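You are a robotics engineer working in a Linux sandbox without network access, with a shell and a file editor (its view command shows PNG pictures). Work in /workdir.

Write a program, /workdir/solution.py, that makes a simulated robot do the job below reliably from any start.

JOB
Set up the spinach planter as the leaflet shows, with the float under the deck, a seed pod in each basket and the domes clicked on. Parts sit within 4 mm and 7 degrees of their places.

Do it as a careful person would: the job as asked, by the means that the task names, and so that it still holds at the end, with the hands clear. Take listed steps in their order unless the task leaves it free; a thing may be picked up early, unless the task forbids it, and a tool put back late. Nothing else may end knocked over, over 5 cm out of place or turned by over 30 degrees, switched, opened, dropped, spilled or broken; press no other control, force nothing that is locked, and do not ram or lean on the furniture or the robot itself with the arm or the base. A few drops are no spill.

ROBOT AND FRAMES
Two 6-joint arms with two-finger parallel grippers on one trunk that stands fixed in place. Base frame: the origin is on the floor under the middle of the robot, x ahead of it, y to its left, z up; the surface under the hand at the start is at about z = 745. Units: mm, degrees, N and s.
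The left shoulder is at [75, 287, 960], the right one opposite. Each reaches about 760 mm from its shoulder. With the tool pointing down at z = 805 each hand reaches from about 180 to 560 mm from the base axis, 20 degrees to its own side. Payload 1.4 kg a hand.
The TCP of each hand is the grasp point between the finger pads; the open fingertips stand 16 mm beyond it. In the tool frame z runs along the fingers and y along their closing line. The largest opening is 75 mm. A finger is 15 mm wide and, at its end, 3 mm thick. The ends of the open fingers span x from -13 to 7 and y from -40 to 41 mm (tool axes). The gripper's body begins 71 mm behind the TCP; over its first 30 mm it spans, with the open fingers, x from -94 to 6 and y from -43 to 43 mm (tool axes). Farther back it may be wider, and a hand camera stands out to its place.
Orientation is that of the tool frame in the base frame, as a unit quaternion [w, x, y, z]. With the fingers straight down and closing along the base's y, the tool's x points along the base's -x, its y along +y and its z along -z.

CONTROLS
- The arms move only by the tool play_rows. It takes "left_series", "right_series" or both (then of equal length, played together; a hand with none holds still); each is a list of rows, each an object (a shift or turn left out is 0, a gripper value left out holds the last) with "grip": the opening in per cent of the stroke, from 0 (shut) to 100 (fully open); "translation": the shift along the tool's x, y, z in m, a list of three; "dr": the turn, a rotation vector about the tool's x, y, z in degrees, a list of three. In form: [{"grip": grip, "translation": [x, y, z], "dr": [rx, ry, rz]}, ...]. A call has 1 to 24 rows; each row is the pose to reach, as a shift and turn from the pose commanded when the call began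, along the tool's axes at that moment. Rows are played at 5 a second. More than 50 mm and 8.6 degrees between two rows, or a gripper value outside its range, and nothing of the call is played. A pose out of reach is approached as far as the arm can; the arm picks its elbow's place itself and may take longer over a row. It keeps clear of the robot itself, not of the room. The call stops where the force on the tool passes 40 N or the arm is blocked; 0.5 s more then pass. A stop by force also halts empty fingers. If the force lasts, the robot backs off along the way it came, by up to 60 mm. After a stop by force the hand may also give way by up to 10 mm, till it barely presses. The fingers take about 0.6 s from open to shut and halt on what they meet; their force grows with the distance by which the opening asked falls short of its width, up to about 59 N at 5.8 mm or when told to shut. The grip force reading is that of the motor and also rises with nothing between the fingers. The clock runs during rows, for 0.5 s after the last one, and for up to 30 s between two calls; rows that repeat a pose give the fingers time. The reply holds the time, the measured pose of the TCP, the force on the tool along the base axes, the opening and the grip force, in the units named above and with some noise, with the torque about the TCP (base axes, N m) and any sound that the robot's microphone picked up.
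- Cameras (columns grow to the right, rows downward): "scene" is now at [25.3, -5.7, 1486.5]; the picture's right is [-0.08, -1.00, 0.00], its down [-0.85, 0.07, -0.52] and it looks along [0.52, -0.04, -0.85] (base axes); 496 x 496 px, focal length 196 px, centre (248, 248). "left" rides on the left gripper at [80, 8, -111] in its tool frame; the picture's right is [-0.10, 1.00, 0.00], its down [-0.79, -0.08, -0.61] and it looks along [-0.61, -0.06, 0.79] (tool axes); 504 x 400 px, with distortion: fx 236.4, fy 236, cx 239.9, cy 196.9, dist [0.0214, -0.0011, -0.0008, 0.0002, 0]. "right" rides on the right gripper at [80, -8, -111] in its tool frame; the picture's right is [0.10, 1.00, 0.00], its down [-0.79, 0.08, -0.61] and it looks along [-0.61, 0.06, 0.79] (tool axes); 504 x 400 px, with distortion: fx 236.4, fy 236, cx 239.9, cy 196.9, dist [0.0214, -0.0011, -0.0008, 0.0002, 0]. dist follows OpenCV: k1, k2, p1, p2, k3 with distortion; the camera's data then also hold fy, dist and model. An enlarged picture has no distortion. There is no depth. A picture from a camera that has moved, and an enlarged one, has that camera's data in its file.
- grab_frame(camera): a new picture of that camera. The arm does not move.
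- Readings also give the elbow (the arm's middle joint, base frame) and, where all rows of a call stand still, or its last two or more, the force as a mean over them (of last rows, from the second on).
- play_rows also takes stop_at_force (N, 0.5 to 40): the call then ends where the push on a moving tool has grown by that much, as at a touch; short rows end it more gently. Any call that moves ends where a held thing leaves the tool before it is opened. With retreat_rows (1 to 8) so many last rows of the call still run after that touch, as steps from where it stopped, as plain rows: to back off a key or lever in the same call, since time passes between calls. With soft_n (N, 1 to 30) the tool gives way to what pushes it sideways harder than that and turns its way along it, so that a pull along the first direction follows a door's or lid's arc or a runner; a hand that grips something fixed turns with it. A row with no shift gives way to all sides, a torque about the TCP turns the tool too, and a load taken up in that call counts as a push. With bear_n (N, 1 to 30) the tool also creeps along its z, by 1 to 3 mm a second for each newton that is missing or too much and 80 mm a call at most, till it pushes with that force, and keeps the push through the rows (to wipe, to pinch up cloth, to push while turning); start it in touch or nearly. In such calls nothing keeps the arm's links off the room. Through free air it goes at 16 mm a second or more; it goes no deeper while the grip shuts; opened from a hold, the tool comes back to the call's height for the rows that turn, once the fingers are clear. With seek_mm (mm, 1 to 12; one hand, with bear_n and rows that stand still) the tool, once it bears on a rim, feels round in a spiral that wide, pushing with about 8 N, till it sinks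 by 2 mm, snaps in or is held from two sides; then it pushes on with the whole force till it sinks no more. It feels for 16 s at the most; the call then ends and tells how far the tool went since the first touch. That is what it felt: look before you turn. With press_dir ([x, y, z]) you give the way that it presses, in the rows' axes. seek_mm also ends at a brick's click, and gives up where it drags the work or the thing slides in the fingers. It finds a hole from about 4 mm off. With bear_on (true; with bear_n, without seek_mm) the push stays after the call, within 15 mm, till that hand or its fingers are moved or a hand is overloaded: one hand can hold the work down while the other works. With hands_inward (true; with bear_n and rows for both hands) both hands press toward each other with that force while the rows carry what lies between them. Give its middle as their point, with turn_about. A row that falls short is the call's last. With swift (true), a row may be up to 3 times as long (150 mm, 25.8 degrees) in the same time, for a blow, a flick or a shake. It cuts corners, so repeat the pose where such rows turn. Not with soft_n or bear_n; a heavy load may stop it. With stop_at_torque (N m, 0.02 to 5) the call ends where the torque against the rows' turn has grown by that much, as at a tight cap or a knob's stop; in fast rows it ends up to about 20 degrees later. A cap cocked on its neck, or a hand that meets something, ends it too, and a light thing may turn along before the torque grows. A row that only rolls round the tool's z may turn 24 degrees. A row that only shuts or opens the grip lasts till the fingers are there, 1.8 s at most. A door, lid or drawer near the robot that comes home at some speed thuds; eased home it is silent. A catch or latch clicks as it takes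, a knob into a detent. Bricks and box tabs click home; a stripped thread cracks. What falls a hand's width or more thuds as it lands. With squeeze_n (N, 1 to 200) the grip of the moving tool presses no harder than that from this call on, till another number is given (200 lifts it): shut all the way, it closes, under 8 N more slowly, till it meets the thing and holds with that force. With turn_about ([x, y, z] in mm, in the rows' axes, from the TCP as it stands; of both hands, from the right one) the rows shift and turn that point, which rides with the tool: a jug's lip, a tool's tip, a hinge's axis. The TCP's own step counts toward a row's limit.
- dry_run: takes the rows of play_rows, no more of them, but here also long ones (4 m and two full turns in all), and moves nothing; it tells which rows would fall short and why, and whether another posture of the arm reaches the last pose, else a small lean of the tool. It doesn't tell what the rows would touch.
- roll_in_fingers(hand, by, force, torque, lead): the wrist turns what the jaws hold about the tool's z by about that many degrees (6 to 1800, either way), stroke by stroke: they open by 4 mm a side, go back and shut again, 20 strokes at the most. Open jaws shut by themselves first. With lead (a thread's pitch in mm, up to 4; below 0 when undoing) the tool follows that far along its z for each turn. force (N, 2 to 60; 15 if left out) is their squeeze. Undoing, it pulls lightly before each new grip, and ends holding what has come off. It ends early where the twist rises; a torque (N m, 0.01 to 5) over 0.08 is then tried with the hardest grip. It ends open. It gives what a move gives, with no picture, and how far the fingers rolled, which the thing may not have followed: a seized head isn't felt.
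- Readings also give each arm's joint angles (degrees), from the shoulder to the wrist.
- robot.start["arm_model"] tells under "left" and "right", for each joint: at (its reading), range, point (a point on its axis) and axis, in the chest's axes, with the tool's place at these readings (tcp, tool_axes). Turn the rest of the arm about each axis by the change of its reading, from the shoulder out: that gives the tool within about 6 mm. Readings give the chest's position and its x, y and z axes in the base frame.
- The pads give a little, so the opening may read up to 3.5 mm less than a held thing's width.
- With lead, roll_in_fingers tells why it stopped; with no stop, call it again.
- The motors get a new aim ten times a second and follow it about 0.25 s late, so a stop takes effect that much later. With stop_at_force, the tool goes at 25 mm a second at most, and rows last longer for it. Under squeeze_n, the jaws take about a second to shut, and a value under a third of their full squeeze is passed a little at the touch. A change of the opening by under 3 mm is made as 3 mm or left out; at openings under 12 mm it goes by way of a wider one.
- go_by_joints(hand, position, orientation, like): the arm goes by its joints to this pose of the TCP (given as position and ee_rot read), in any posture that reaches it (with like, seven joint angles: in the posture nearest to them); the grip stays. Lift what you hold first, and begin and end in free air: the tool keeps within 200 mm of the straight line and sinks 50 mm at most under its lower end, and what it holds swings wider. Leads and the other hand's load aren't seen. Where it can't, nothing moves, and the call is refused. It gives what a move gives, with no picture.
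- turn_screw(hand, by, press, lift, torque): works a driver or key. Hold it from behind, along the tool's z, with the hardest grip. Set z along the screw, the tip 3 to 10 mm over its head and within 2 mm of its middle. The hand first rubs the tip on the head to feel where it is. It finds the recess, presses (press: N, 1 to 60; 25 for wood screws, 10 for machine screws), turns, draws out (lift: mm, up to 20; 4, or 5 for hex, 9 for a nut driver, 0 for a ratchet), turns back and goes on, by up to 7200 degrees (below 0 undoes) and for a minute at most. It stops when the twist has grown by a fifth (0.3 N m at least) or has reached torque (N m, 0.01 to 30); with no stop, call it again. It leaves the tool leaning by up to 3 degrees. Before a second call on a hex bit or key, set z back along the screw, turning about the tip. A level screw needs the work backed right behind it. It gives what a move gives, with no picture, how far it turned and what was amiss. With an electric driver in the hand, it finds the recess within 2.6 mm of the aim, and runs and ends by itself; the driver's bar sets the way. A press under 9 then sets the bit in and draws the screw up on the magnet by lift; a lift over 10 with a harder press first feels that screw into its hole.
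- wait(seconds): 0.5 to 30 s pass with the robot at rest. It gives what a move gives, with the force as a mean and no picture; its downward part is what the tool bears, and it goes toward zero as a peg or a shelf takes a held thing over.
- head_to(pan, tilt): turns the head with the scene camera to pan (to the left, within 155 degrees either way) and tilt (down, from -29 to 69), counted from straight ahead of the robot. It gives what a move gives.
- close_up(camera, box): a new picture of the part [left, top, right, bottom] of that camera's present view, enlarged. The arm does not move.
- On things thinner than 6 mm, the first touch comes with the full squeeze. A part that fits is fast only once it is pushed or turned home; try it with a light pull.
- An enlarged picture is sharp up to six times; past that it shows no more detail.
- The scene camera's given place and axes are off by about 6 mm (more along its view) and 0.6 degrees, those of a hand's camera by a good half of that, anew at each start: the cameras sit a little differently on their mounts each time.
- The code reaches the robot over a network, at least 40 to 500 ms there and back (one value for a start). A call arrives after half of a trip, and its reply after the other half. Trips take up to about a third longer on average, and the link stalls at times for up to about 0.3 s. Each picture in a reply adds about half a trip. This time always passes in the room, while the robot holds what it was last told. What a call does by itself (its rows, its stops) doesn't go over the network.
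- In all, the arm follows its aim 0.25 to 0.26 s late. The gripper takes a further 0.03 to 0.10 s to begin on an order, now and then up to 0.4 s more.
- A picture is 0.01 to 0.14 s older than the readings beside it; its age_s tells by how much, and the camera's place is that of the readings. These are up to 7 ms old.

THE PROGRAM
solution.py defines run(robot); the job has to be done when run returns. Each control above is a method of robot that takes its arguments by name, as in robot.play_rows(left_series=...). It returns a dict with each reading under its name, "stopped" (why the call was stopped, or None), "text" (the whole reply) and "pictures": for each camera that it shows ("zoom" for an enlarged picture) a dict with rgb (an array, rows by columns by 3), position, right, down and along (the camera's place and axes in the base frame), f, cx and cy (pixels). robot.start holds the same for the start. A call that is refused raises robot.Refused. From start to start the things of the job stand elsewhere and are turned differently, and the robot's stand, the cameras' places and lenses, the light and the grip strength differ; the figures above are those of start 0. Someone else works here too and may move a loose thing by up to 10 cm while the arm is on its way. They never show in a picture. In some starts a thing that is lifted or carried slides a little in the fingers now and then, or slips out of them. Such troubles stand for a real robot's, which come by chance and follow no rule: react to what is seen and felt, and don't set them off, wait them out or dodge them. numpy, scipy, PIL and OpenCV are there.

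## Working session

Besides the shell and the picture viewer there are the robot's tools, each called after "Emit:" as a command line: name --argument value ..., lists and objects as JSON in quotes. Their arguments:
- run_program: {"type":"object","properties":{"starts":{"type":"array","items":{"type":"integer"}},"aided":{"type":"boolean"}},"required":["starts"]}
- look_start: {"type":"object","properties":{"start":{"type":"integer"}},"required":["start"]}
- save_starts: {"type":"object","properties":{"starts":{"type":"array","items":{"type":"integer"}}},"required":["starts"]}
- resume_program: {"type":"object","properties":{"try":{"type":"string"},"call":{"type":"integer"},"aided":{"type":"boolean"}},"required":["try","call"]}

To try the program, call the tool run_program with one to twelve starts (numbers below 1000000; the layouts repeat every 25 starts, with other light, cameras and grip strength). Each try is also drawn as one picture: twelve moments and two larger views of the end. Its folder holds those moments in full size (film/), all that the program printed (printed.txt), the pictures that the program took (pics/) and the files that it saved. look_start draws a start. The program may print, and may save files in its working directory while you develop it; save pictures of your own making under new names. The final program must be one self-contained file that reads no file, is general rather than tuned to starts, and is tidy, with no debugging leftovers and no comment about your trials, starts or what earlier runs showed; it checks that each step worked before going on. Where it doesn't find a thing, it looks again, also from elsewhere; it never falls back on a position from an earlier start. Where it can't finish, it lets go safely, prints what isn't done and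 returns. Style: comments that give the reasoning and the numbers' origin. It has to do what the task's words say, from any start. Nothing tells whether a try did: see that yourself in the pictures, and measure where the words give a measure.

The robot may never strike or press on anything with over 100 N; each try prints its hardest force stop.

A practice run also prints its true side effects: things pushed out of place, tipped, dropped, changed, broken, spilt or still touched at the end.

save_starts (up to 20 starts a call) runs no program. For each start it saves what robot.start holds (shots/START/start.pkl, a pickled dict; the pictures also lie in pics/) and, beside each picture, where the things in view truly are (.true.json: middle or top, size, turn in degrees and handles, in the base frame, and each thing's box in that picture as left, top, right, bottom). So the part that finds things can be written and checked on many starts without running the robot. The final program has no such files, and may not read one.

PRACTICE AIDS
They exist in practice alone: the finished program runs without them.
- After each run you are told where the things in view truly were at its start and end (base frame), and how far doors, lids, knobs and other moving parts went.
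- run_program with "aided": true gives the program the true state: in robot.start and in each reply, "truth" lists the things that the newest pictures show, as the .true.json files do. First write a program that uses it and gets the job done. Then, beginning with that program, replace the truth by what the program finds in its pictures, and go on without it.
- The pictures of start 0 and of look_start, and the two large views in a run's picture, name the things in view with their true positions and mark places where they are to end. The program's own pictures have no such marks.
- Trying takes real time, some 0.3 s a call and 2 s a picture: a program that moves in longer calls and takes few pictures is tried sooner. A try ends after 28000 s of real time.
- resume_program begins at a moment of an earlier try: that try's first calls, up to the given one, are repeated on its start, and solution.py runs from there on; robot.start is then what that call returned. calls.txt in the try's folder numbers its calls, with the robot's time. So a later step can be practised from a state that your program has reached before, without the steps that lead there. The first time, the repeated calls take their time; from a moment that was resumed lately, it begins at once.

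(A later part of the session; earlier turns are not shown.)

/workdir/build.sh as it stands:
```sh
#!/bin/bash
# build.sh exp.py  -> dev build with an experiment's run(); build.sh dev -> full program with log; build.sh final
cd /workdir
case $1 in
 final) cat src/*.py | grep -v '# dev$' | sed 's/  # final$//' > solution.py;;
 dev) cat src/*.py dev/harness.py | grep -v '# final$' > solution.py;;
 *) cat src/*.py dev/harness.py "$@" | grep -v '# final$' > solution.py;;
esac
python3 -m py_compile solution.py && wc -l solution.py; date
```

```bash
cd /workdir && ./build.sh final && sed -n 1,470p solution.py
```

```text
2501 solution.py
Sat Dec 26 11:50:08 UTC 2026
from collections import namedtuple
from copy import copy
from functools import lru_cache
from itertools import combinations, product

import cv2
import numpy as np
from scipy.linalg import eigh
from scipy.spatial import ConvexHull
from scipy.spatial.distance import cdist
from scipy.spatial.transform import Rotation

# ---------------------------------------------------------------------------
# Rigid geometry. A pose is a 4 x 4 matrix; lengths are mm, angles degrees.
# ---------------------------------------------------------------------------
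X, Y, Z = np.eye(3)
HANDS = ("left", "right")
OTHER = {"left": "right", "right": "left"}
SIDE = {"left": 1.0, "right": -1.0}


def vec(*values):
    return np.array(values, float)


def norm(v):
    return float(np.linalg.norm(v))


def unit(v):
    return np.asarray(v, float) / max(norm(v), 1e-12)


def turn(rotvec):
    """Rotation matrix of a rotation vector in degrees."""
    return cv2.Rodrigues(np.radians(np.asarray(rotvec, float)))[0]


def rotvec(R):
    return Rotation.from_matrix(R[:3, :3]).as_rotvec(degrees=True)


def angle(a, b):
    return float(np.degrees(np.arctan2(norm(np.cross(a, b)), np.dot(a, b))))


def swing(a, b):
    """The least rotation that takes direction a to direction b."""
    axis = np.cross(a, b)
    if norm(axis) < 1e-9:
        axis = np.cross(a, X if abs(a[0]) < 0.9 else Y)
    return turn(unit(axis) * angle(a, b))


def pose(p=(0, 0, 0), R=None):
    T = np.eye(4)
    T[:3, 3] = p
    if R is not None:
        T[:3, :3] = R
    return T


def inv(T):
    return pose(-T[:3, :3].T @ T[:3, 3], T[:3, :3].T)


def apply(T, points):
    return np.asarray(points, float) @ T[:3, :3].T + T[:3, 3]


def shifted(T, d):
    T = T.copy()
    T[..., :3, 3] += d
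    return T


def backed(T, mm):
    """A tool pose drawn back along its fingers."""
    return shifted(T, -mm * T[..., :3, 2])


def nudged(T, step):
    """T shifted by step[:3] and turned about its own origin by step[3:], in base axes."""
    return pose(T[:3, 3] + step[:3], turn(step[3:]) @ T[:3, :3])


def gap(A, B):
    """The step that nudges pose A to pose B."""
    return np.r_[B[:3, 3] - A[:3, 3], rotvec(B[:3, :3] @ A[:3, :3].T)]


def heading(v):
    return float(np.degrees(np.arctan2(v[1], v[0])))


def tool_axes(yaw, lean=0.0):
    """Fingers down, then leant about their closing line so that they point towards `yaw`."""
    return turn(Z * yaw) @ turn(Y * -lean) @ np.diag([-1.0, 1.0, -1.0])


# ---------------------------------------------------------------------------
# Arm kinematics, read off robot.start["arm_model"]. Both arms are described
# alike by six angles: base yaw, shoulder, elbow, wrist pitch, wrist yaw, roll.
# ---------------------------------------------------------------------------
BASE = {hand: vec(60, 300 * SIDE[hand], 960) for hand in HANDS}
SHOULDER_OUT, UPPER_ARM = 20.0, 264.0
FOREARM, FOREARM_BEND = float(np.hypot(245, 60)), float(np.degrees(np.arctan2(60, 245)))
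WRIST, HAND_LENGTH, TCP_OFFSET = 74.0, 166.3, 44.0
LOWEST = vec(-140, -80, 16, -88, -88, -118)
HIGHEST = vec(140, 118, 175, 88, 88, 118)


def links(hand, q):
    """The frames after each of the six joints, and last the tool's pose."""
    frames = [pose(BASE[hand], turn(Z * q[0]))]
    for offset, spin in (((SHOULDER_OUT, 0, 0), Y * q[1]), ((0, 0, UPPER_ARM), Y * q[2]),
                         ((-60, 0, 245), Y * q[3]), ((0, 0, WRIST), X * q[4]),
                         ((0, 0, 0), Z * q[5]), ((TCP_OFFSET, 0, HAND_LENGTH), Z * 0)):
        frames.append(frames[-1] @ pose(offset, turn(spin)))
    return frames


def forward(hand, q):
    return links(hand, q)[-1]


def inverse(hand, T):
    """The joint angles (elbow up) for one tool pose or an array of them; NaN where the arm is too short."""
    wrist = T[..., :3, 3] - TCP_OFFSET * T[..., :3, 0] - HAND_LENGTH * T[..., :3, 2] - BASE[hand]
    yaw = np.arctan2(wrist[..., 1], wrist[..., 0])
    c, s = np.cos(yaw)[..., None], np.sin(yaw)[..., None]
    ahead, aside = c * T[..., 0, :3] + s * T[..., 1, :3], c * T[..., 1, :3] - s * T[..., 0, :3]
    pitch = np.arctan2(ahead[..., 2], T[..., 2, 2]) % (2 * np.pi)
    out = np.hypot(wrist[..., 0], wrist[..., 1]) - SHOULDER_OUT - WRIST * np.sin(pitch)
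    up = wrist[..., 2] - WRIST * np.cos(pitch)
    c = (out ** 2 + up ** 2 - UPPER_ARM ** 2 - FOREARM ** 2) / (2 * UPPER_ARM * FOREARM)
    bend = np.arccos(np.where(abs(c) <= 1, c, np.nan))
    shoulder = np.arctan2(out, up) - np.arctan2(FOREARM * np.sin(bend), UPPER_ARM + FOREARM * c)
    elbow = bend + np.radians(FOREARM_BEND)
    side, roll = -np.arcsin(np.clip(aside[..., 2], -1, 1)), np.arctan2(aside[..., 0], aside[..., 1])
    return np.degrees(np.stack([yaw, shoulder, elbow, pitch - shoulder - elbow, side, roll], -1))


def tool_of(reply, hand):
    w, x, y, z = reply[hand + "_ee_rot"]
    return pose(reply[hand + "_position"], Rotation.from_quat([x, y, z, w]).as_matrix())


# ---------------------------------------------------------------------------
# Pictures, and the fitting of a known shape to the edges in them
# ---------------------------------------------------------------------------
def unclipped(rgb):
    """Sunlit wood is too bright for the red channel. Its red to green is about its green to blue, which restores that."""
    red, green, blue = np.moveaxis(np.float32(rgb), -1, 0)
    lost = np.maximum(green * np.minimum(green / (blue + 1), 1.8) ** 0.85 - red, 0)
    return np.dstack([red + lost * np.clip((red - 228) / 12, 0, 1), green, blue])


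class View:
    """One picture with its lens and the pose of its camera."""

    def __init__(self, picture):
        self.smooth = cv2.GaussianBlur(unclipped(picture["rgb"]), (0, 0), 0.6)
        self.size = vec(*self.smooth.shape[1::-1])
        self.f = vec(picture["f"], picture.get("fy", picture["f"]))
        self.centre = vec(picture["cx"], picture["cy"]) - 0.5  # to OpenCV's pixel centres
        self.dist = np.asarray(picture.get("dist", np.zeros(5)), float)
        u, _, vt = np.linalg.svd(np.column_stack([picture["right"], picture["down"], picture["along"]]))
        self.given = pose(picture["position"], u @ vt)
        self.pose = self.given.copy()
        self.blockers = []  # solids that hide what lies behind them
        self.fingers = []   # solids against which no edge is trusted, before or behind

    @property
    def eye(self):
        return self.pose[:3, 3]

    def coarse(self, point, grain):
        """The same view, shrunk if need be so that a pixel is at least `grain` mm at a point."""
        shrink = int(4 * grain * self.scale(point)) / 4
        if shrink <= 1:
            return self
        view = copy(self)
        view.size = np.round(self.size / shrink)
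        view.f, view.centre = self.f * view.size / self.size, (self.centre + 0.5) * view.size / self.size - 0.5
        view.smooth = cv2.GaussianBlur(cv2.resize(self.smooth, view.size.astype(int), interpolation=cv2.INTER_AREA), (0, 0), 0.6)
        return view

    def lens(self, points):
        """Pixels of points given in the camera's own frame."""
        p = points[..., :2] / np.maximum(points[..., 2:], 1.0)
        if self.dist.any():
            k1, k2, p1, p2, _ = self.dist
            x, y = np.clip(p[..., 0], -2, 2), np.clip(p[..., 1], -2, 2)
            r2 = x * x + y * y
            s = 1 + k1 * r2 + k2 * r2 * r2
            p = np.stack([x * s + 2 * p1 * x * y + p2 * (r2 + 2 * x * x),
                          y * s + p1 * (r2 + 2 * y * y) + 2 * p2 * x * y], -1)
        return p * self.f + self.centre

    def project(self, points):
        return self.lens(apply(inv(self.pose), points))

    def ray(self, pixel):
        p = (np.asarray(pixel, float) - self.centre) / self.f
        p = p / (1 + self.dist[0] * (p * p).sum(-1, keepdims=True))
        d = np.concatenate([p, np.ones_like(p[..., :1])], -1) @ self.pose[:3, :3].T
        return d / np.linalg.norm(d, axis=-1, keepdims=True)

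    def on_plane(self, pixel, z):
        d = self.ray(pixel)
        return self.eye + d * ((z - self.eye[2]) / d[..., 2:])

    def within(self, pixels, margin=3):
        return ((pixels > margin) & (pixels < self.size - 1 - margin)).all(-1)

    def scale(self, point):
        """Pixels per mm at a point."""
        return self.f[0] / max((point - self.eye) @ self.pose[:3, 2], 20.0)

    def silhouette(self, solids, size=None, corner=0):
        """The pixels that some solids cover, in the whole picture or in a window of it."""
        mask = np.zeros((self.size if size is None else size)[::-1].astype(int), np.uint8)
        for solid in solids:
            local = apply(inv(self.pose), solid.points)
            if local[:, 2].max() > 20:
                pixels = np.clip(self.lens(local) - corner, -4000, 4000)
                cv2.fillConvexPoly(mask, cv2.convexHull(np.round(8 * pixels).astype(np.int32)), 1, shift=3)
        return mask

    def colours(self, pixels):
        flat = pixels.reshape(len(pixels), -1, 2).astype(np.float32)
        out = cv2.remap(self.smooth, flat, None, cv2.INTER_LINEAR, borderMode=cv2.BORDER_REPLICATE)
        return out.reshape(pixels.shape[:-1] + (3,))


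class Solid:
    """The convex hull of some points: used for hiding and for keeping clear."""

    def __init__(self, points, planes=None):
        self.points = np.asarray(points, float)
        self.planes = np.unique(ConvexHull(self.points).equations.round(4), axis=0) if planes is None else planes

    def at(self, T):
        normals = self.planes[:, :3] @ T[:3, :3].T
        return Solid(apply(T, self.points), np.column_stack([normals, self.planes[:, 3] - normals @ T[:3, 3]]))

    def hides(self, eye, points):
        start = self.planes[:, :3] @ eye + self.planes[:, 3]
        rate = (points - eye) @ self.planes[:, :3].T
        t = -start / np.where(abs(rate) < 1e-9, 1e-9, rate)
        enters = np.where(rate < 0, t, 0.0).max(-1)
        leaves = np.where(rate >= 0, t, 1.0).min(-1)
        return (enters < leaves) & (enters < 1 - 1.5 / np.linalg.norm(points - eye, axis=-1))


def box(xs, ys, zs):
    return Solid(list(product(xs, ys, zs)))


class Room:
    """Solids that are to be kept clear of. What moves among them is described by balls (x, y, z, radius)."""

    def __init__(self, solids):
        self.planes = np.float32(np.vstack([solid.planes for solid in solids]))
        self.firsts = np.cumsum([0] + [len(solid.planes) for solid in solids[:-1]])

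    def gaps(self, balls):
        """For each solid, its distance from the nearest ball."""
        heights = self.planes[:, :3] @ np.float32(balls[:, :3].T) + self.planes[:, 3:]
        return (np.maximum.reduceat(heights, self.firsts) - balls[:, 3]).min(1)


# A tone is a mix of log colours, so that the strength of the light drops out of a step in it.
# It is higher on the part's side of an edge than on the other side.
WHITE = vec(-0.5, 0.0, 1.5)   # white plastic has the blue that wood, deck and shadow lack
GREEN = vec(-2.0, 3.0, -1.0)
RED = vec(1.5, -1.5, 0.0)
DARK = vec(-1.0, -0.3, 0.3)
PALE = vec(-2.5, 1.5, 1.0)    # a clear dome or steel, against the orange of the wood
RIM = vec(-1.5, 2.0, 0.5)     # the cut edge of a dome, which catches the light, against wood
CUT = vec(-1.0, 2.5, 2.5)     # the same against anything
ANY = vec(0, 0, 0)            # an edge whose brighter side is not known


def logs(rgb):
    return np.log(rgb + 12.0)


def strength(tones, inner, outer):
    """How well steps from one colour to another suit their edges' tones."""
    step, tones = logs(inner) - logs(outer), tones[:, None]
    return np.where(tones.any(-1), (step * tones).sum(-1), np.abs(step).mean(-1))


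def edges(points, tangents, outward, tone, weight=1.0):
    """Edge samples as rows of: point, tangent, direction away from the part, tone, weight."""
    columns = [np.broadcast_to(c, (len(points), 3)) for c in (points, tangents, outward, tone)]
    return np.column_stack(columns + [np.full(len(points), weight)])


def line(a, b, outward, tone, step=6.0, weight=1.0):
    a, b = vec(*a), vec(*b)
    n = max(int(norm(b - a) / step), 2)
    return edges(a + (b - a) * ((np.arange(n) + 0.5) / n)[:, None], unit(b - a), outward, tone, weight)


def circle(centre, radius, tone, side=1.0, n=24, weight=1.0):
    """A level circle; side is 1 where the part lies inside it and -1 for a hole."""
    a = np.linspace(0, 2 * np.pi, n, endpoint=False)
    out = np.column_stack([np.cos(a), np.sin(a), 0 * a])
    return edges(vec(*centre) + radius * out, np.cross(Z, out), side * out, tone, weight)


def rectangle(half_x, half_y, z, tone, side=1.0, trim=2.0):
    """Four level lines; the short ones are sampled more densely so that they count enough."""
    rows = []
    for s in (-1, 1):
        rows.append(line((s * half_x, trim - half_y, z), (s * half_x, half_y - trim, z), s * side * X, tone, 8))
        rows.append(line((trim - half_x, s * half_y, z), (half_x - trim, s * half_y, z), s * side * Y, tone, 4))
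    return np.vstack(rows)


class Trace:
    """The edges of a shape at pose T that a view can show."""

    def __init__(self, view, shape, T):
        rows = shape.outline(apply(inv(T), view.eye))
        world = apply(T, rows[:, :3])
        local = apply(inv(view.pose), world)
        keep = view.within(view.lens(local)) & (local[:, 2] > 50)
        for solid in view.blockers:
            keep &= ~solid.hides(view.eye, world)
        for solid in view.fingers:
            keep &= ~solid.hides(view.eye, 3 * world - 2 * view.eye)
        rows, local = rows[keep], local[keep]
        R = view.pose[:3, :3].T @ T[:3, :3]
        self.view, self.points, self.tones, self.weights = view, rows[:, :3], rows[:, 9:12], rows[:, 12]
        self.pixels = view.lens(local)
        along = view.lens(local + 0.5 * rows[:, 3:6] @ R.T) - self.pixels
        along /= np.maximum(np.linalg.norm(along, axis=1, keepdims=True), 1e-9)
        across = np.column_stack([-along[:, 1], along[:, 0]])
        out = view.lens(local + 0.5 * rows[:, 6:9] @ R.T) - self.pixels
        self.along, self.normals = along, across * np.sign((across * out).sum(1, keepdims=True) + 1e-12)

    def score(self, shifts, width=1.5):
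        """The edges' mean contrast (-1 to 1) when the trace is moved by each of these pixel shifts."""
        at = self.pixels[:, None] + shifts
        off = width * self.normals[:, None]
        s = np.tanh(strength(self.tones, self.view.colours(at - off), self.view.colours(at + off)) / 0.4)
        return (self.weights @ (s * self.view.within(at, 1))) / max(self.weights.sum(), 1e-9)

    def search(self, reach):
        """For each edge sample, the offset to the best step along its normal and whether there is one."""
        s = np.arange(-reach - 2.5, reach + 2.6, 0.5)
        at = self.pixels[:, None] + s[:, None] * self.normals[:, None]
        rgb = sum(self.view.colours(at + k * self.along[:, None]) for k in (-1.0, 0.0, 1.0)) / 3
        inner, outer, s = rgb[:, :-5], rgb[:, 5:], (s[:-5] + s[5:]) / 2
        steps = strength(self.tones, inner, outer)
        peak = np.zeros_like(steps, bool)
        peak[:, 2:-2] = (steps[:, 2:-2] >= steps[:, 1:-3]) & (steps[:, 2:-2] > steps[:, 3:-1])
        merit = peak * np.sqrt(np.maximum(steps, 0)) * np.exp(-0.5 * (s / (reach + 1)) ** 2)
        best = np.clip(merit.argmax(1), 2, len(s) - 3)
        i = np.arange(len(best))
        # The log tone picks the step; the plain colours place it, as blur mixes them evenly.
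        change = ((inner - outer) * (inner - outer)[i, best][:, None]).sum(-1)
        near = best[:, None] + np.arange(-1, 2)
        top = near[i, change[i[:, None], near].argmax(1)]
        a, b, c = change[i, top - 1], change[i, top], change[i, top + 1]
        offset = s[top] + 0.5 * np.clip(0.5 * (c - a) / np.maximum(2 * b - a - c, 1e-6), -1, 1)
        return offset, (merit[i, best] > 0) & (steps[i, best] > 0.07)


def spread(mm, degrees):
    """The information matrix of a pose known to these standard deviations (numbers or triples)."""
    return np.diag(1 / np.r_[np.broadcast_to(mm, 3), np.broadcast_to(degrees, 3)].astype(float) ** 2)


def spread_about(pivot, T, mm, degrees):
    """The same for pose T, where the deviations are those of the frame `pivot` along its own axes."""
    A = np.kron(np.eye(2), pivot[:3, :3].T)
    A[:3, 3:] = pivot[:3, :3].T @ np.radians(np.cross(np.eye(3), pivot[:3, 3] - T[:3, 3])).T
    return A.T @ spread(mm, degrees) @ A


class Fit:
    """The pose of a shape that best explains the edges in a view, near an expected pose.

    prior is the information matrix of `expected`. After the fit, `seen` is the information that
    the picture alone gave, `count` how many of the `samples` of edges in view were found, `support`
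    their share, `weakest` that share for the worst direction (a long part that was moved lengthwise
    keeps its long edges), and `surprise` the squared distance from what was expected, in deviations.
    """

    def __init__(self, view, shape, expected, prior, start=None, reaches=(6, 4, 2.5, 2)):
        self.pose = T = expected if start is None else start
        view = view.coarse(T[:3, 3], shape.grain)
        self.expected, self.prior, self.seen = expected, prior, np.zeros((6, 6))
        self.samples = self.count = self.support = self.weakest = self.surprise = 0
        # A seventh unknown widens the whole outline, as glare or an error of 0.1 mm in a size would.
        held = np.pad(prior, (0, 1))
        held[6, 6] = 1 / (0.3 ** 2 + (0.1 * view.scale(T[:3, 3])) ** 2)
        for reach in reaches:
            trace = Trace(view, shape, T)
            if len(trace.points) < 6:
                return
            offset, found = trace.search(reach)
            arm = trace.points @ T[:3, :3].T
            J = ((view.project(T[:3, 3] + arm + 0.05 * np.eye(3)[:, None]) - trace.pixels) * trace.normals).sum(-1).T / 0.05
            J = np.column_stack([J, np.radians(np.cross(arm, J)), np.ones(len(J))])
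            # Neighbouring samples err alike, so they count as 40 independent ones at most.
            weight = found * trace.weights * min(1.0, 40 / max(found @ trace.weights, 1)) / (0.3 + 0.1 * reach) ** 2
            step, pull = np.zeros(7), np.r_[gap(T, expected), 0]
            for width in (reach, reach / 2, reach / 3, reach / 3):
                w = weight / (1 + ((offset - J @ step) / width) ** 2) ** 2
                H = J.T @ (J * w[:, None])
                step = np.linalg.solve(H + held, J.T @ (w * offset) + held @ pull)
            T = nudged(T, step[:6])
        good = found & (abs(offset - J @ step) < 1.0)
        self.pose, self.count, self.support = T, int(good.sum()), float(trace.weights @ good / trace.weights.sum())
        self.samples, self.seen = len(good), H[:6, :6] - np.outer(H[6, :6], H[6, :6]) / (H + held)[6, 6]
        self.surprise = float((step - pull) @ held @ (step - pull))
        some, every = (J.T @ (J * w[:, None]) + held for w in (good * trace.weights, trace.weights))
        self.weakest = min(float(eigh(some, every, eigvals_only=True)[0]), self.support)

    def with_doubt(self, before, error):
        """The pose and its covariance, if the expected pose has the covariance `before` and what the
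        picture tells has a further error of this covariance."""
        share = np.linalg.inv(np.eye(6) + self.seen @ error)
        doubt = np.linalg.inv(np.linalg.inv(before) + share @ self.seen)
        return nudged(self.expected, doubt @ share @ (self.prior + self.seen) @ gap(self.expected, self.pose)), doubt


def depth_doubt(view, point, share=0.008):
    """The covariance of a pose's distance from the eye: that is judged from size, to about 0.8 per cent."""
    ray = np.r_[share * (point - view.eye), 0, 0, 0]
    return np.outer(ray, ray)


def slide(view, shape, T, radius, step=1.5):
    """T moved across the view to where its outline has the most contrast, and that contrast."""
    trace = Trace(view, shape, T)
    if len(trace.points) < 6:
        return T, 0.0
    k = np.arange(-int(radius / step), int(radius / step) + 1) * step
    shifts = np.array([(u, v) for u in k for v in k if np.hypot(u, v) <= radius])
    score = trace.score(shifts, max(1.5, step))
    best = (score - 0.05 * ((shifts / radius) ** 2).sum(1)).argmax()
    middle = trace.pixels.mean(0)
    R = swing(view.ray(middle), view.ray(middle + shifts[best]))
    return pose(view.eye + R @ (T[:3, 3] - view.eye), R @ T[:3, :3]), float(score[best])


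def scan(view, shape, T, shifts):
    """The contrast of a shape's outline when it is moved from T by each of these 3-D shifts."""
    rows = shape.outline(apply(inv(T), view.eye))
    inner, outer = (view.project(apply(T, rows[:, :3] + side * rows[:, 6:9])[:, None] + shifts) for side in (-2.5, 2.5))
    steps = strength(rows[:, 9:12], view.colours(inner), view.colours(outer))
    u, v = np.moveaxis(np.clip(outer, 0, view.size - 1).astype(int), -1, 0)
    return (np.tanh(steps / 0.2) * view.within(outer) * (view.silhouette(view.blockers)[v, u] == 0)).mean(0)


# ---------------------------------------------------------------------------
# The parts. Sizes were measured in enlarged pictures. Each part's frame has its origin in the
# middle of its underside and z up as it ends; the long parts run along y, the float's end at -y.
# ---------------------------------------------------------------------------
BENCH_Z, BOARD_Z = 745.0, 757.0  # the bench, and the 12 mm board on which the kit is laid out
BOARD_HALF = vec(160, 380)
TANK_HEIGHT, SOCKET_Y, FLOAT_Y = 70.0, 164.5, -115.0
HOLES_Y = (107.5, 51.3, -5.0, -61.3)
```

```bash
cd /workdir && sed -n 470,1090p solution.py | cut -c1-200 | head -c 29500
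```

```text
HOLES_Y = (107.5, 51.3, -5.0, -61.3)
DECK_THICKNESS = 16.0
# Where the parts' undersides end, above the tank's.
FLOOR_Z, LEDGE_Z, BASKET_Z, POD_Z, DOME_Z, POST_Z, BAR_Z = 4.0, 62.0, 38.0, 42.0, 87.0, 20.0, 196.0
PAD = vec(-2, 0, 8)  # the middle of the fingertips' faces in the tool frame, 9 mm from their ends
TIP = vec(4, 0, 17)  # their corner that touches when they lean

# A way to hold a part: the tool's pose in the part's frame, the width between the fingers, and
# how much worse it is than the best way.
Grasp = namedtuple("Grasp", "pose width cost")


def grasp_at(point, R, width, cost, pad=PAD):
    return Grasp(pose(point - R @ pad, R), width, cost)


def facing(rows, eye):
    """Which edge samples have their outward side turned to the eye."""
    return ((eye - rows[:, :3]) * rows[:, 6:9]).sum(1) > 0


def cone(profile, y=0.0):
    return Solid(np.vstack([circle((0, y, z), r, ANY, n=12)[:, :3] for r, z in profile]))


def grid_of_balls(xs, ys, zs, radius):
    return np.array([(x, y, z, radius) for x in xs for y in ys for z in zs], float)


def long_grasps(middle, raised, width, thickness, rolls=(0, 7, 13, 19, 25)):
    """Grasps across a long part, `raised` above its middle. Far off, the hand has to roll about the
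    part's length to reach it; the part then stays level, held by two opposite edges."""
    grasps = []
    for yaw, lean, y, roll in product((-90, 90), range(-35, 41, 5), (0, -25, 25), rolls):
        R = turn(Y * -roll)
        grasps.append(grasp_at(middle + R @ vec(0, y, raised), R @ tool_axes(yaw, lean),
                               width * R[0, 0] + thickness * R[2, 0], abs(lean) / 30 + abs(y) / 20 + roll / 4))
    return grasps


class Shape:
    grain = 0.6  # mm: finer detail, such as a bevel, is not in the outlines
    grasps_within = []


class Tank(Shape):
    name, middle = "tank", vec(0, 0, 35)
    solids = [box((-42, 42), (-152, 152), (0, 69.5))] + [cone([(12, 0), (12, 69.5)], y) for y in (-SOCKET_Y, SOCKET_Y)]
    walls = solids[1:] + [box(xs, ys, (0, 69.5)) for s in (-1, 1) for xs, ys in
                          (((s * 30, s * 42), (-152, 152)), ((-42, 42), (s * 142, s * 152)))]

    def outline(self, eye):
        rows = [rectangle(42, 152, TANK_HEIGHT, WHITE), rectangle(30, 142.4, TANK_HEIGHT, WHITE, -1)]
        for s in (-1, 1):
            rim = circle((0, s * SOCKET_Y, TANK_HEIGHT), 12.5, WHITE, n=20)
            rows += [rim[abs(rim[:, 1]) > 156], circle((0, s * SOCKET_Y, TANK_HEIGHT), 8.5, WHITE, -1, n=16)]
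            if s * eye[0] > 52:
                rows.append(line((s * 42, -148, 0), (s * 42, 148, 0), -Z, WHITE, 10))
        return np.vstack(rows)


class Deck(Shape):
    name, mass, squeeze, middle, spins = "deck", 0.10, 200, vec(0, 0, 8), (0,)
    height, ends = DECK_THICKNESS, np.array(list(product((-28, 28), (-141, 141), (0,))), float)
    solids = [box((-28.5, 28.5), (-141, 141), (0, 15.5))]
    balls = grid_of_balls((-20.5, 0, 20.5), np.linspace(-133, 133, 22), (8,), 8)
    # The fingertips go 8 mm into two holes and pinch the web between them, so that they are clear of
    # the tank's rim. Failing that, they take the upper half of its sides.
    grasps_within = [grasp_at(vec(0, (a + b) / 2, 16), tool_axes(0, lean), 21.5, abs(lean - 20) / 5, vec(-3, 0, 9))
                     for a, b in zip(HOLES_Y[1:], HOLES_Y[2:]) for lean in (10, 15, 20, 25, 30)]
    grasps = [grasp._replace(cost=grasp.cost + 15) for grasp in long_grasps(middle, 8, 57, 16)]

    def outline(self, eye):
        top = rectangle(28.7, 141.5, DECK_THICKNESS, GREEN)
        rows = [top[~facing(top, eye)]]
        for s in (-1, 1):
            if s * eye[0] > 28.5:
                rows.append(line((s * 28.7, -139, 0), (s * 28.7, 139, 0), -Z, GREEN, 8))
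            if s * eye[1] > 141.5:
                rows.append(line((-26, s * 141.5, 0), (26, s * 141.5, 0), -Z, GREEN, 4))
        # A hole's far wall is green too, but darker: so brightness counts as well there.
        rows += [circle((0, y, DECK_THICKNESS), 17.5, GREEN / 2 + 0.6, -1) for y in HOLES_Y]
        return np.vstack(rows + [circle((0, FLOAT_Y, DECK_THICKNESS), 6.5, GREEN / 2 + 0.6, -1, n=12)])


class Bar(Shape):
    name, mass, squeeze, middle, spins = "light bar", 0.15, 200, vec(0, 0, 31), (0,)
    height, ends = 38.0, np.array([SOCKET_Y * Y, -SOCKET_Y * Y])
    solids = [box((-24, 24), (-180, 180), (24, 38))] + [cone([(14, 0), (14, 24)], y) for y in (-SOCKET_Y, SOCKET_Y)]
    balls = np.vstack([grid_of_balls((-17, 0, 17), np.linspace(-173, 173, 30), (31,), 7),
                       grid_of_balls((0,), (-SOCKET_Y, SOCKET_Y), (12,), 12)])
    # Fallen over, it rests on its sockets and one edge of its body, and is taken by the other edge.
    fallen = pose((-28, 0, 12.4), turn(Y * 66))
    grasps = long_grasps(middle, -3, 48, 14) + long_grasps(middle, 11, 48, 14, (90,))

    def outline(self, eye):
        """The green stripe, the sockets if they show, and the silhouette of the body: a box with its
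        edges rounded by 5 mm. Its underside is in shadow, and so counts as background."""
        def lit(axis, side):
            return side * (eye - self.middle)[axis] > half[axis] + 5 and (axis, side) != (2, -1)

        rows, half = [rectangle(3, 141, 38, GREEN, trim=1)[:None if eye[2] > 60 else 0]], vec(19, 175.6, 2)
        for along, (i, j) in enumerate(((1, 2), (2, 0), (0, 1))):
            for a, b in product((-1, 1), repeat=2):
                if lit(i, a) != lit(j, b):
                    at = (a * np.eye(3)[i] + b * np.eye(3)[j]) * half
                    end = half * np.eye(3)[along]
                    out = unit(np.cross(end, at + self.middle - eye))
                    out *= np.sign(out @ (at / half))
                    at = at + 5 * out + self.middle
                    rows.append(line(at - end, at + end, out, WHITE, 8 if along == 1 else 4))
        for foot, side in product(self.ends, (-1, 1)) if abs(eye[0]) > 2.5 * (eye[2] - 24) else ():
            out = side * unit(np.cross(Z, eye - foot))
            rows.append(line(foot + 14 * out, foot + 14 * out + 15 * Z, out, WHITE, 3))
        return np.vstack(rows)


class Holder(Shape):
    """The wooden block in which the posts come."""
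    name, middle, holes = "holder", vec(0, 0, 20), (pose((0, -37, 0)), pose((0, 37, 0)))
    solids = [box((-20, 20), (-65, 65), (0, 39.5))]

    def outline(self, eye):
        top = rectangle(20, 65, 40, ANY)
        foot = top[facing(top, eye)]
        foot[:, 2], foot[:, 6:9] = 0, -Z
        return np.vstack([top, foot])


class Rim(Shape):
    """The cut edge of a dome. It shows as a bright ring unless it stands flat on the wood, and tells
    the dome's tilt much better than the clear wall does. Fingers pinch it by 5.5 per cent."""
    grain = 0.5

    def __init__(self, pinched=np.zeros(2)):
        self.inner, self.outer = circle(1.7 * Z, 20.4, CUT, -1, n=36), circle(1.7 * Z, 22.4, CUT, n=36)
        for rows in (self.inner, self.outer):
            rows[:, :2] -= 0.055 * np.outer(rows[:, :2] @ pinched, pinched)

    def outline(self, eye):
        return np.vstack([self.inner, self.outer[facing(self.outer, eye) | (eye[2] < 0)]])


class Cap(Shape):
    """The flat of a post's top, which is grey against the wood while its sides mirror that."""
    grain = 2.2  # at the post's foot, which is nearly three times as far from the hand camera

    def outline(self, eye):
        return circle(POST.height * Z, 6, PALE, n=24 * (angle(eye - POST.height * Z, Z) < 60))


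class Lathe(Shape):
    """A round part: a profile of (radius, height) from the bottom up, and the tone of each stretch.

    hulls are profiles of convex pieces that enclose it. holds lists where on its axis the fingers
    may take it, as (height, width, cost). rings are circles on an end face, seen from that end only.
    """
    mass, spins, ends = 0.0, range(0, 360, 15), np.zeros((1, 3))

    def __init__(self, name, profile, tones, hulls, holds, centre, squeeze, rings=()):
        self.name, self.rings, self.squeeze, self.middle = name, rings, squeeze, centre * Z
        self.r, self.z = np.array(profile, float).T
        self.tones = np.broadcast_to(tones, (len(profile) - 1, 3))
        self.height, self.radius = self.z[-1], self.r.max()
        self.solids = [cone(hull) for hull in hulls]
        levels = np.union1d(self.z, np.arange(0, self.height, 5))
        self.skin = np.vstack([circle((0, 0, z), np.interp(z, self.z, self.r), ANY, n=24)[:, :3] for z in levels])
        self.balls = np.vstack([self.ring_of_balls(z) for z in np.linspace(4, self.height - 4, int(self.height / 7))])
        self.grasps = [grasp_at(height * Z, tool_axes(0, lean), width, cost + (pad - 8) / 3, PAD + (pad - 8) * Z)
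                       for height, width, cost in holds for lean in range(-180, 180, 10) for pad in (8, 11)]
        self.circles = [np.vstack([circle((0, 0, z), r, self.tones[min(i, len(self.tones) - 1)],
                                          n=max(12, int(2.4 * r))) for i, (r, z) in enumerate(profile)])]

    def ring_of_balls(self, z):
        r = np.interp(z, self.z, self.r)
        centres = circle((0, 0, z), r - 6, ANY, n=8)[:, :3] if r > 9 else [z * Z]
        return np.column_stack([centres, np.full(len(centres), 6 if r > 9 else r)])

    def outline(self, eye):
        """The silhouette: of the profile's circles and of the lines where the sight grazes its cones."""
        rows, far, towards = list(self.circles), max(np.hypot(eye[0], eye[1]), 1e-6), np.arctan2(eye[1], eye[0])
        for r0, z0, r1, z1, tone in zip(self.r, self.z, self.r[1:], self.z[1:], self.tones):
            slope = (r1 - r0) / max(z1 - z0, 1e-6)
            c = (r0 + slope * (eye[2] - z0)) / far
            if z1 - z0 > 3 and abs(c) < 1:
                for a in (towards - np.arccos(c), towards + np.arccos(c)):
                    out = vec(np.cos(a), np.sin(a), 0)
                    rows.append(line(r0 * out + z0 * Z, r1 * out + z1 * Z, out, tone, max(2.5, (z1 - z0) / 24)))
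        rows = np.vstack(rows)
        across = np.cross(rows[:, :3] - eye, rows[:, 3:6])
        across *= 0.25 / np.maximum(np.linalg.norm(across, axis=1, keepdims=True), 1e-9)
        ahead, behind = self.covers(eye, rows[:, :3] + across), self.covers(eye, rows[:, :3] - across)
        rows[:, 6:9] = np.where(ahead[:, None], -across, across) * 4
        rows, rings = rows[ahead != behind], []
        for z, radius, tone, side, up in self.rings:
            if (eye[2] - z) * up > 0.4 * far:
                rings.append(circle((0, 0, z), radius, tone, side, n=max(8, int(1.6 * radius)), weight=0.7))
                rows = rows[(abs(np.hypot(rows[:, 0], rows[:, 1]) - radius) > 2) | (abs(rows[:, 2] - z) > 14)]
        return np.vstack([rows] + rings)

    def covers(self, eye, points):
        """Which of the sight lines through these points pass through the part."""
        d = points - eye
        d[:, 2] = np.where(abs(d[:, 2]) < 1e-3, 1e-3, d[:, 2])
        rate = d[:, :2] / d[:, 2:]
        foot = eye[:2] - rate * eye[2]
        slope = np.diff(self.r) / np.maximum(np.diff(self.z), 1e-6)
        r0 = self.r[:-1] - slope * self.z[:-1]
        # Along a sight line, (distance from the axis)^2 - radius^2 is a parabola in the height.
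        a = (rate ** 2).sum(1, keepdims=True) - slope ** 2
        b = (rate * foot).sum(1, keepdims=True) - slope * r0
        c = (foot ** 2).sum(1, keepdims=True) - r0 ** 2
        lowest = np.clip(-b / np.where(abs(a) < 1e-12, 1e-12, a), self.z[:-1], self.z[1:])
        return np.any([(a * z + 2 * b) * z + c < 0 for z in (lowest, self.z[:-1], self.z[1:])], axis=(0, 2))


class Group(Shape):
    """Shapes that are fixed to each other, each with its pose in the group's frame, and solids that hide them."""

    def __init__(self, members, hiding=()):
        self.members = members
        self.pieces = [placed(shape, T) for shape, T in members] + [list(hiding)]

    def outline(self, eye):
        out = []
        for i, (shape, T) in enumerate(self.members):
            rows = shape.outline(apply(inv(T), eye)).copy()
            rows[:, :3] = apply(T, rows[:, :3])
            rows[:, 3:6], rows[:, 6:9] = rows[:, 3:6] @ T[:3, :3].T, rows[:, 6:9] @ T[:3, :3].T
            for solid in sum(self.pieces[:i] + self.pieces[i + 1:], []):
                rows = rows[~solid.hides(eye, rows[:, :3])]
            out.append(rows)
        return np.vstack(out)


def placed(shape, T):
    return [solid.at(T) for solid in shape.solids]


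class Thing:
    def __init__(self, shape, T):
        self.shape, self.pose, self.solids, self.middle = shape, T, placed(shape, T), apply(T, shape.middle)

    @property
    def points(self):
        return np.vstack([solid.points for solid in self.solids])


TANK, DECK, BAR, HOLDER = Tank(), Deck(), Bar(), Holder()
BASKET = Lathe("basket", [(11.7, 0), (17.2, 39.9), (22, 40), (22, 49.3), (18.2, 49.4), (18.2, 55)], DARK,
               hulls=[[(11.7, 0), (17.2, 40)], [(22, 40), (22, 49.3), (18.2, 55)]],
               holds=[(47, 44, 0)], centre=36, squeeze=30, rings=[(55, 15.5, vec(0.6, 0.6, 0.6), -1, 1)])
POD = Lathe("pod", [(8.2, 0), (9, 3), (12.9, 40.5), (12.9, 62)], DARK,
            hulls=[[(9, 0), (13, 39), (13, 62)]], holds=[(54, 26, 0), (44, 26, 2), (28, 24, 4)], centre=35, squeeze=20,
            rings=[(61.3, 2, vec(0.5, 0.5, 0), 1, 1)])
DOME = Lathe("dome", [(20.3, 0), (21.2, 17), (21, 23.5), (18.3, 29.5), (7, 33.5)], PALE,
             hulls=[[(22, 0), (22, 23), (18.3, 29.5), (7, 34)]], holds=[(17, 44, 0), (13, 44, 1), (9, 44, 2)],
             centre=16, squeeze=30, rings=[(0, 19.6, RIM, -1, -1), (0, 22.7, RIM, 1, -1)])
DOME.grain = 1.4  # its clear wall shows as two outlines, 1.7 mm apart, which have to merge
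FLOAT = Lathe("float", [(12, 0), (15, 3), (15, 22), (12, 25), (4.5, 25.1), (4.5, 90.5), (3, 94)],
              [WHITE] * 4 + [RED] * 2, hulls=[[(15, 0), (15, 25)], [(4.5, 25), (4.5, 94)]],
              holds=[(76, 9, 0), (13, 30, 2)], centre=22, squeeze=30)
POST = Lathe("post", [(7, 0), (7, 200)], ANY, hulls=[[(7, 0), (7, 200)]],
             holds=[(115, 14, 0), (145, 14, 1), (180, 14, 2)], centre=100, squeeze=200)
# With the fingers leaning by about 34 degrees, a post's top stands right before the hand camera.
POST.grasps = [g._replace(cost=g.cost + 2 * max(0, 1 - norm(g.pose[:3, 2] - tool_axes(0, 34)[:, 2]) / np.radians(14))) for g in POST.grasps]

# ---------------------------------------------------------------------------
# The hand, in the tool frame, as measured in side views. A finger is a triangle that tapers
# from 102 x 25 mm at the body to 11 x 3 mm at its end.
# ---------------------------------------------------------------------------
FINGER_Z = (-62, -50, -40, -22, -10, 17)
FINGER_BACK, FINGER_THICKNESS = (-96, -80, -61, -41, -30, -5), (25, 21, 18, 12, 8, 3)


def finger_balls():
    balls, z = [], 15.0
    while z > -66:
        back, half = np.interp(z, FINGER_Z, FINGER_BACK), np.interp(z, FINGER_Z, FINGER_THICKNESS) / 2
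        r = max(half, 2.0)
        balls += [(x, r, z, r) for x in np.linspace(back + r, 6 - r, int((6 - back) / max(1.8 * r, 5)) + 1)]
        z -= max(1.5 * r, 4.5)
    return np.array(balls)


FINGER = finger_balls()
PALM = np.vstack([grid_of_balls((-82, -57, -31, -7), (-33, -11, 11, 33), (-80,), 16),  # the fingers' rails
                  grid_of_balls((-44,), (0,), (-115, -140, -165), 33), [(-88, 0, -102, 17)],  # the motors
                  grid_of_balls(range(0, 75, 12), (0,), (-122,), 12), [(88, 0, -120, 21)]])  # camera and stalk
HAND_BACK = [box((-104, -8), (-36, 36), (-200, -100)), box((-8, 108), (-24, 24), (-142, -100))]


@lru_cache
def hand_balls(opening):
    finger = FINGER + (0, opening / 2, 0, 0)
    return np.vstack([finger, finger * (1, -1, 1, 1), PALM])


def hand_solids(opening):
    """The fingers and the palm, a little too large, for what they hide."""
    fingers = [Solid([(x, s * (opening / 2 + y), z + 1) for z, back, thick in zip(FINGER_Z, FINGER_BACK, FINGER_THICKNESS)
                      for x in (back - 1, 7.5) for y in (-1.2, thick + 1.5)]) for s in (-1, 1)]
    return fingers + [box((-96, 9), (-65, 65), (-100, -60))]


def balls_at(T, balls):
    return np.column_stack([apply(T, balls[:, :3]), balls[:, 3]])


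# ---------------------------------------------------------------------------
# One arm: where its hand truly is, and how to bring it somewhere
# ---------------------------------------------------------------------------
FRICTION = vec(0.30, 0.65, 0.50, 0.38, 0.45, 0.42)  # degrees by which each joint stops short of its aim
BACKLASH = 0.15  # degrees by which the arm trails the base motor; gravity takes up the other joints' play
LEAD = FRICTION + vec(BACKLASH, 0, 0, 0, 0, 0)
STIFFNESS = np.radians(vec(80, 80, 80, 10, 10, 10))  # N m per degree between aim and angle, from force readings
# Rough link masses (frame, centre, kg); they only give the shape of the sag, whose size is fitted.
MASSES = ((1, (0, 0, 132), 1.47), (2, (-50, 0, 125), 1.0), (3, (0, 0, 40), 0.47), (4, (0, 0, 20), 0.4),
          (5, (5, 0, 70), 0.7))
# The errors that are fitted at each start, as (usual value, spread): six joint offsets, the base's
# shift and tilt, the camera's shift and tilt on its mount, and the give of joints 2 to 5 per N m.
ERRORS = np.array([(0, 0.8), (0.6, 0.6), (0, 0.6), (0, 3), (0, 2), (0, 3),
                   (0, 15), (0, 12), (3, 5), (0, 0.3), (-0.7, 0.3), (0, 0.6),
                   (0, 4), (0, 4), (0, 4), (0, 0.35), (0, 0.35), (0, 0.35),
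                   (0.03, 0.015), (0.005, 0.015), (0.3, 0.15), (0.5, 0.3)])
UNMODELLED = np.diag(vec(0.4, 0.4, 0.4, 0.05, 0.05, 0.05) ** 2)  # what that model leaves, mm and degrees
# The links as rows of balls: (frame, from, to, radius).
LINKS = ((1, (0, 0, 175), (0, 0, 264), 50), (2, (-60, 0, 30), (-60, 0, 245), 42),
         (3, (0, 0, 37), (0, 0, 74), 40), (3, (-72, 0, 72), (-35, 0, 72), 37))


class Trouble(Exception):
    """A step did not work; the message says what was seen or felt."""


class BadGrip(Trouble):
    """A part cannot be seated as it sits in the fingers."""


class Caught(Trouble):
    """A part did not go down into its seat."""


def jacobian(hand, q):
    """Tool shift (mm) and turn (rad) per radian of each joint, and gravity's torque on each (N m)."""
    frames = links(hand, q)
    axes = np.array([f[:3, k] for f, k in zip(frames, (2, 1, 1, 1, 0, 2))])
    origins = np.array([f[:3, 3] for f in frames[:6]])
    torque = np.zeros(6)
    for k, centre, mass in MASSES:
        arm = apply(frames[k], centre) - origins[:k + 1]
        torque[:k + 1] += 9.81e-3 * mass * (axes[:k + 1, 1] * arm[:, 0] - axes[:k + 1, 0] * arm[:, 1])
    return np.vstack([np.cross(axes, frames[6][:3, 3] - origins).T, axes.T]), torque


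def take(robot, camera, whole, points, margin):
    """A camera's whole picture, or an enlarged one of the part that shows these points."""
    if points is None:
        return View(robot.grab_frame(camera=camera)["pictures"][camera])
    pixels = np.clip(whole.project(points), 0, whole.size)
    low, high = pixels.min(0) - margin, pixels.max(0) + margin
    size = whole.size * np.clip(((high - low) / whole.size).max(), 1 / 6, 0.98)  # sharp up to six times
    low = np.clip((low + high - size) / 2, 0, whole.size - size)
    reply = robot.close_up(camera=camera, box=[int(v) for v in np.r_[low, low + size]])
    return View(reply["pictures"]["zoom"])


class Arm:
    def __init__(self, robot, hand):
        self.robot, self.hand = robot, hand
        self.whole = View(robot.start["pictures"][hand])
        self.mount = inv(tool_of(robot.start, hand)) @ self.whole.given
        self.forget()
        self.held, self.held_doubt = None, None             # a Thing and its covariance, in the tool frame
        self.held_width = 0.0                               # the opening at which it was gripped
        self.clicks = 0                                     # how many were heard while this arm moved
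        self.q = inverse(hand, tool_of(robot.start, hand))  # the motors' angles, as read
        self.aim, self.aim_known = self.q.copy(), True      # and as last commanded
        self.load = np.zeros(6)                             # the share of the aim that bears a force
        self.base_angle = self.q[0]                         # the arm's side of the base joint's play
        self.read(robot.start)

    # -- the true pose ------------------------------------------------------
    def forget(self):
        self.errors, self.covariance, self.sightings = ERRORS[:, 0].copy(), np.diag(ERRORS[:, 1] ** 2), []
        self.local = np.eye(4)  # a further correction, which holds near one posture only

    def footing(self, errors):
        base = pose(BASE[self.hand])
        return self.local @ nudged(base, errors[6:12]) @ inv(base)

    @staticmethod
    def sag(errors, torque):
        return np.r_[0, errors[18:22], 0] * torque + vec(0, 0, 0, 0.09, 0.09, 0) * np.tanh(torque / 0.05)

    def model(self, q, errors=None, torque=None):
        e = self.errors if errors is None else errors
        torque = jacobian(self.hand, q)[1] if torque is None else torque
        return self.footing(e) @ forward(self.hand, q + e[:6] + self.sag(e, torque))

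    def camera(self, q, errors=None, torque=None):
        e = self.errors if errors is None else errors
        return self.model(q, e, torque) @ nudged(self.mount, e[12:18])

    @property
    def angles(self):
        return np.r_[self.base_angle, self.q[1:]]

    @property
    def tool(self):
        return self.model(self.angles)

    def roughly(self, T):
        """The joint angles for one tool pose or many, but for the sag of about half a degree."""
        return inverse(self.hand, inv(self.footing(self.errors)) @ T) - self.errors[:6]

    @property
    def limits(self):
        """The joints' ranges hold for the motors' angles and for the true ones."""
        return LOWEST - np.minimum(self.errors[:6], 0), HIGHEST - np.maximum(self.errors[:6], 0)

    def slack(self, q):
        """How many degrees the nearest joint is from the end of its range."""
        low, high = self.limits
        return np.nan_to_num(np.minimum(q - low, high - q).min(-1), nan=-99.0)

    def strain(self, q):
        """A cost for postures near the end of a joint's range or with a nearly straight elbow."""
        free = self.slack(q)
        return np.where(free < 2, np.inf, np.maximum(10 - free, 0) / 5 + np.maximum(40 - np.nan_to_num(q[..., 2]), 0) / 20)

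    def solve(self, T, excess=0.0):
        """The joint angles that truly bring the tool to T, or near it if no joint lacks over `excess` degrees."""
        q = self.roughly(T)
        if self.slack(q) < -excess:
            raise Trouble(f"the {self.hand} hand cannot reach {T[:3, 3].round()}")
        q = np.clip(q, *self.limits)
        return q - self.sag(self.errors, jacobian(self.hand, q)[1])

    @property
    def berth(self):
        """The posture out of the scene camera's sight; a long part is held farther out, clear of the shoulder."""
        out = 15 * bool(self.held and self.held.shape in (DECK, BAR))
        return vec(85 * SIDE[self.hand], out - 12, 100 - out, 80, 0, 0)

    @property
    def parked(self):
        return abs(self.q - self.berth).max() <= 3

    def read(self, reply):
        self.reply, self.opening = reply, reply[self.hand + "_gripper_width"]
        self.clicks += any(word in str(reply.get("heard")) for word in ("snap", "click"))
        self.moved_to(tool_of(reply, self.hand))

    def moved_to(self, T):
        q = inverse(self.hand, T)
        self.q = self.q if np.isnan(q).any() else q
        self.base_angle = float(np.clip(self.base_angle, self.q[0] - BACKLASH, self.q[0] + BACKLASH))

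    def frames(self, q):
        return self.footing(self.errors) @ np.array(links(self.hand, q + self.errors[:6]))

    def link_balls(self, q):
        frames = self.frames(q)
        return np.vstack([balls_at(frames[k], np.linspace((*a, r), (*b, r), 5)) for k, a, b, r in LINKS])

    def balls(self, q, opening, loaded=True):
        """The room that the arm, its hand and what it holds take up at these joint angles."""
        tool = self.frames(q)[6]
        held = [balls_at(tool @ self.held.pose, self.held.shape.balls)] if loaded and self.held else []
        return np.vstack([self.link_balls(q), balls_at(tool, hand_balls(round(opening)))] + held)

    def solids(self):
        """The arm and its hand as solids."""
        frames, hand = self.frames(self.angles), hand_solids(self.opening) + HAND_BACK
        solids = [box((a[0] - r, b[0] + r), (-r, r), (a[2] - r, b[2] + r)).at(frames[k]) for k, a, b, r in LINKS]
        return solids + [solid.at(self.tool) for solid in hand]

    def burden(self):
        return placed(self.held.shape, self.tool @ self.held.pose) if self.held else []

    # -- the hand camera and the calibration --------------------------------
    def look(self, points=None, margin=25):
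        """A picture from the hand camera; enlarged round the given base-frame points, if any."""
        self.whole.pose = self.camera(self.angles)
        view = take(self.robot, self.hand, self.whole, points, margin)
        self.moved_to(view.given @ inv(self.mount))
        view.pose, view.angles = self.camera(self.angles), self.angles
        view.fingers = [s.at(self.tool) for s in hand_solids(self.opening)]
        return view

    def learn(self, view, fit, truth):
        """Refit the arm's errors, given that a thing that stands at `truth` appeared at fit.pose."""
        weight = fit.seen @ np.linalg.inv(np.eye(6) + UNMODELLED @ fit.seen)
        self.sightings.append((view.angles, view.pose, fit.pose, truth, weight))
        for _ in range(2):
            H = np.diag(ERRORS[:, 1] ** -2.0)
            g = H @ (ERRORS[:, 0] - self.errors)
            for q, assumed, seen, true, weight in self.sightings:
                J, expected = self.sensitivity(q, assumed, true)
                miss = gap(expected, seen)
                weight = weight / (1 + miss @ weight @ miss / 400 * (len(self.sightings) > 4))
                H, g = H + J.T @ weight @ J, g + J.T @ weight @ miss
            self.covariance = np.linalg.inv(H)
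            self.errors = self.errors + self.covariance @ g

    def sensitivity(self, q, assumed, true):
        """How a thing's apparent pose changes with each error, and that apparent pose."""
        torque = jacobian(self.hand, q)[1]
        appears = [assumed @ inv(self.camera(q, self.errors + d, torque)) @ true
                   for d in np.vstack([np.zeros(len(ERRORS)), 0.01 * np.eye(len(ERRORS))])]
        return np.column_stack([gap(appears[0], T) for T in appears[1:]]) / 0.01, appears[0]

    def doubt(self, q, T):
        """The covariance of the apparent pose of a thing at T, seen from joint angles q."""
        J = self.sensitivity(q, self.camera(q), T)[0]
        return J @ self.covariance @ J.T + UNMODELLED

    # -- moving -------------------------------------------------------------
    def play(self, aims, grip=None):
        """Play joint aims as rows, five a second; a step that is too long for one row gets several."""
        rows = [self.aim]
        for q in aims:
            step = gap(forward(self.hand, rows[-1]), forward(self.hand, q))
            rows += list(np.linspace(rows[-1], q, 2 + int(max(norm(step[:3]) / 47, norm(step[3:]) / 8)))[1:])
        for first in range(1, len(rows), 24):
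            start, series, motor = inv(forward(self.hand, self.aim)), [], self.q[0]
            for self.aim in rows[first:first + 24]:
                D = start @ forward(self.hand, self.aim)
                series.append({"translation": (D[:3, 3] / 1000).tolist(), "dr": rotvec(D).tolist()})
                if grip is not None:
                    series[-1]["grip"] = float(np.clip(grip / 0.75, 0, 100))
                motor = np.clip(motor, self.aim[0] - FRICTION[0], self.aim[0] + FRICTION[0])
                self.base_angle = np.clip(self.base_angle, motor - BACKLASH, motor + BACKLASH)
            self.send(series)

    def send(self, series, **options):
        try:
            self.read(self.robot.play_rows(**{self.hand + "_series": series}, **options))
            stopped = self.reply["stopped"] or "out of reach" in self.reply["text"] and "a pose was out of reach"
        except self.robot.Refused as refusal:
            stopped = str(refusal)
        if self.held and self.opening < self.held_width / 2 or "left the tool" in str(stopped):
            self.held, stopped = None, "the part slipped out of the fingers"
        if stopped:
            self.aim, self.aim_known, self.load = self.q.copy(), False, np.zeros(6)
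            raise Trouble(f"{self.hand} arm: {stopped}")

    def take_aim(self):
        """Rows count from the commanded pose, which a stop leaves unknown; an absolute move sets it anew."""
        T = forward(self.hand, self.q)
        x, y, z, w = Rotation.from_matrix(T[:3, :3]).as_quat().tolist()
        self.aim, self.aim_known, self.load = self.q.copy(), True, np.zeros(6)
        try:
            self.read(self.robot.go_by_joints(hand=self.hand, position=T[:3, 3].tolist(), orientation=[w, x, y, z],
                                              like=self.reply[self.hand + "_joint angles"]))
        except self.robot.Refused:
            self.aim_known = False

    def leverage(self, q, point):
        """The shift (mm) and turn (degrees) of a point in the tool frame, per d
```

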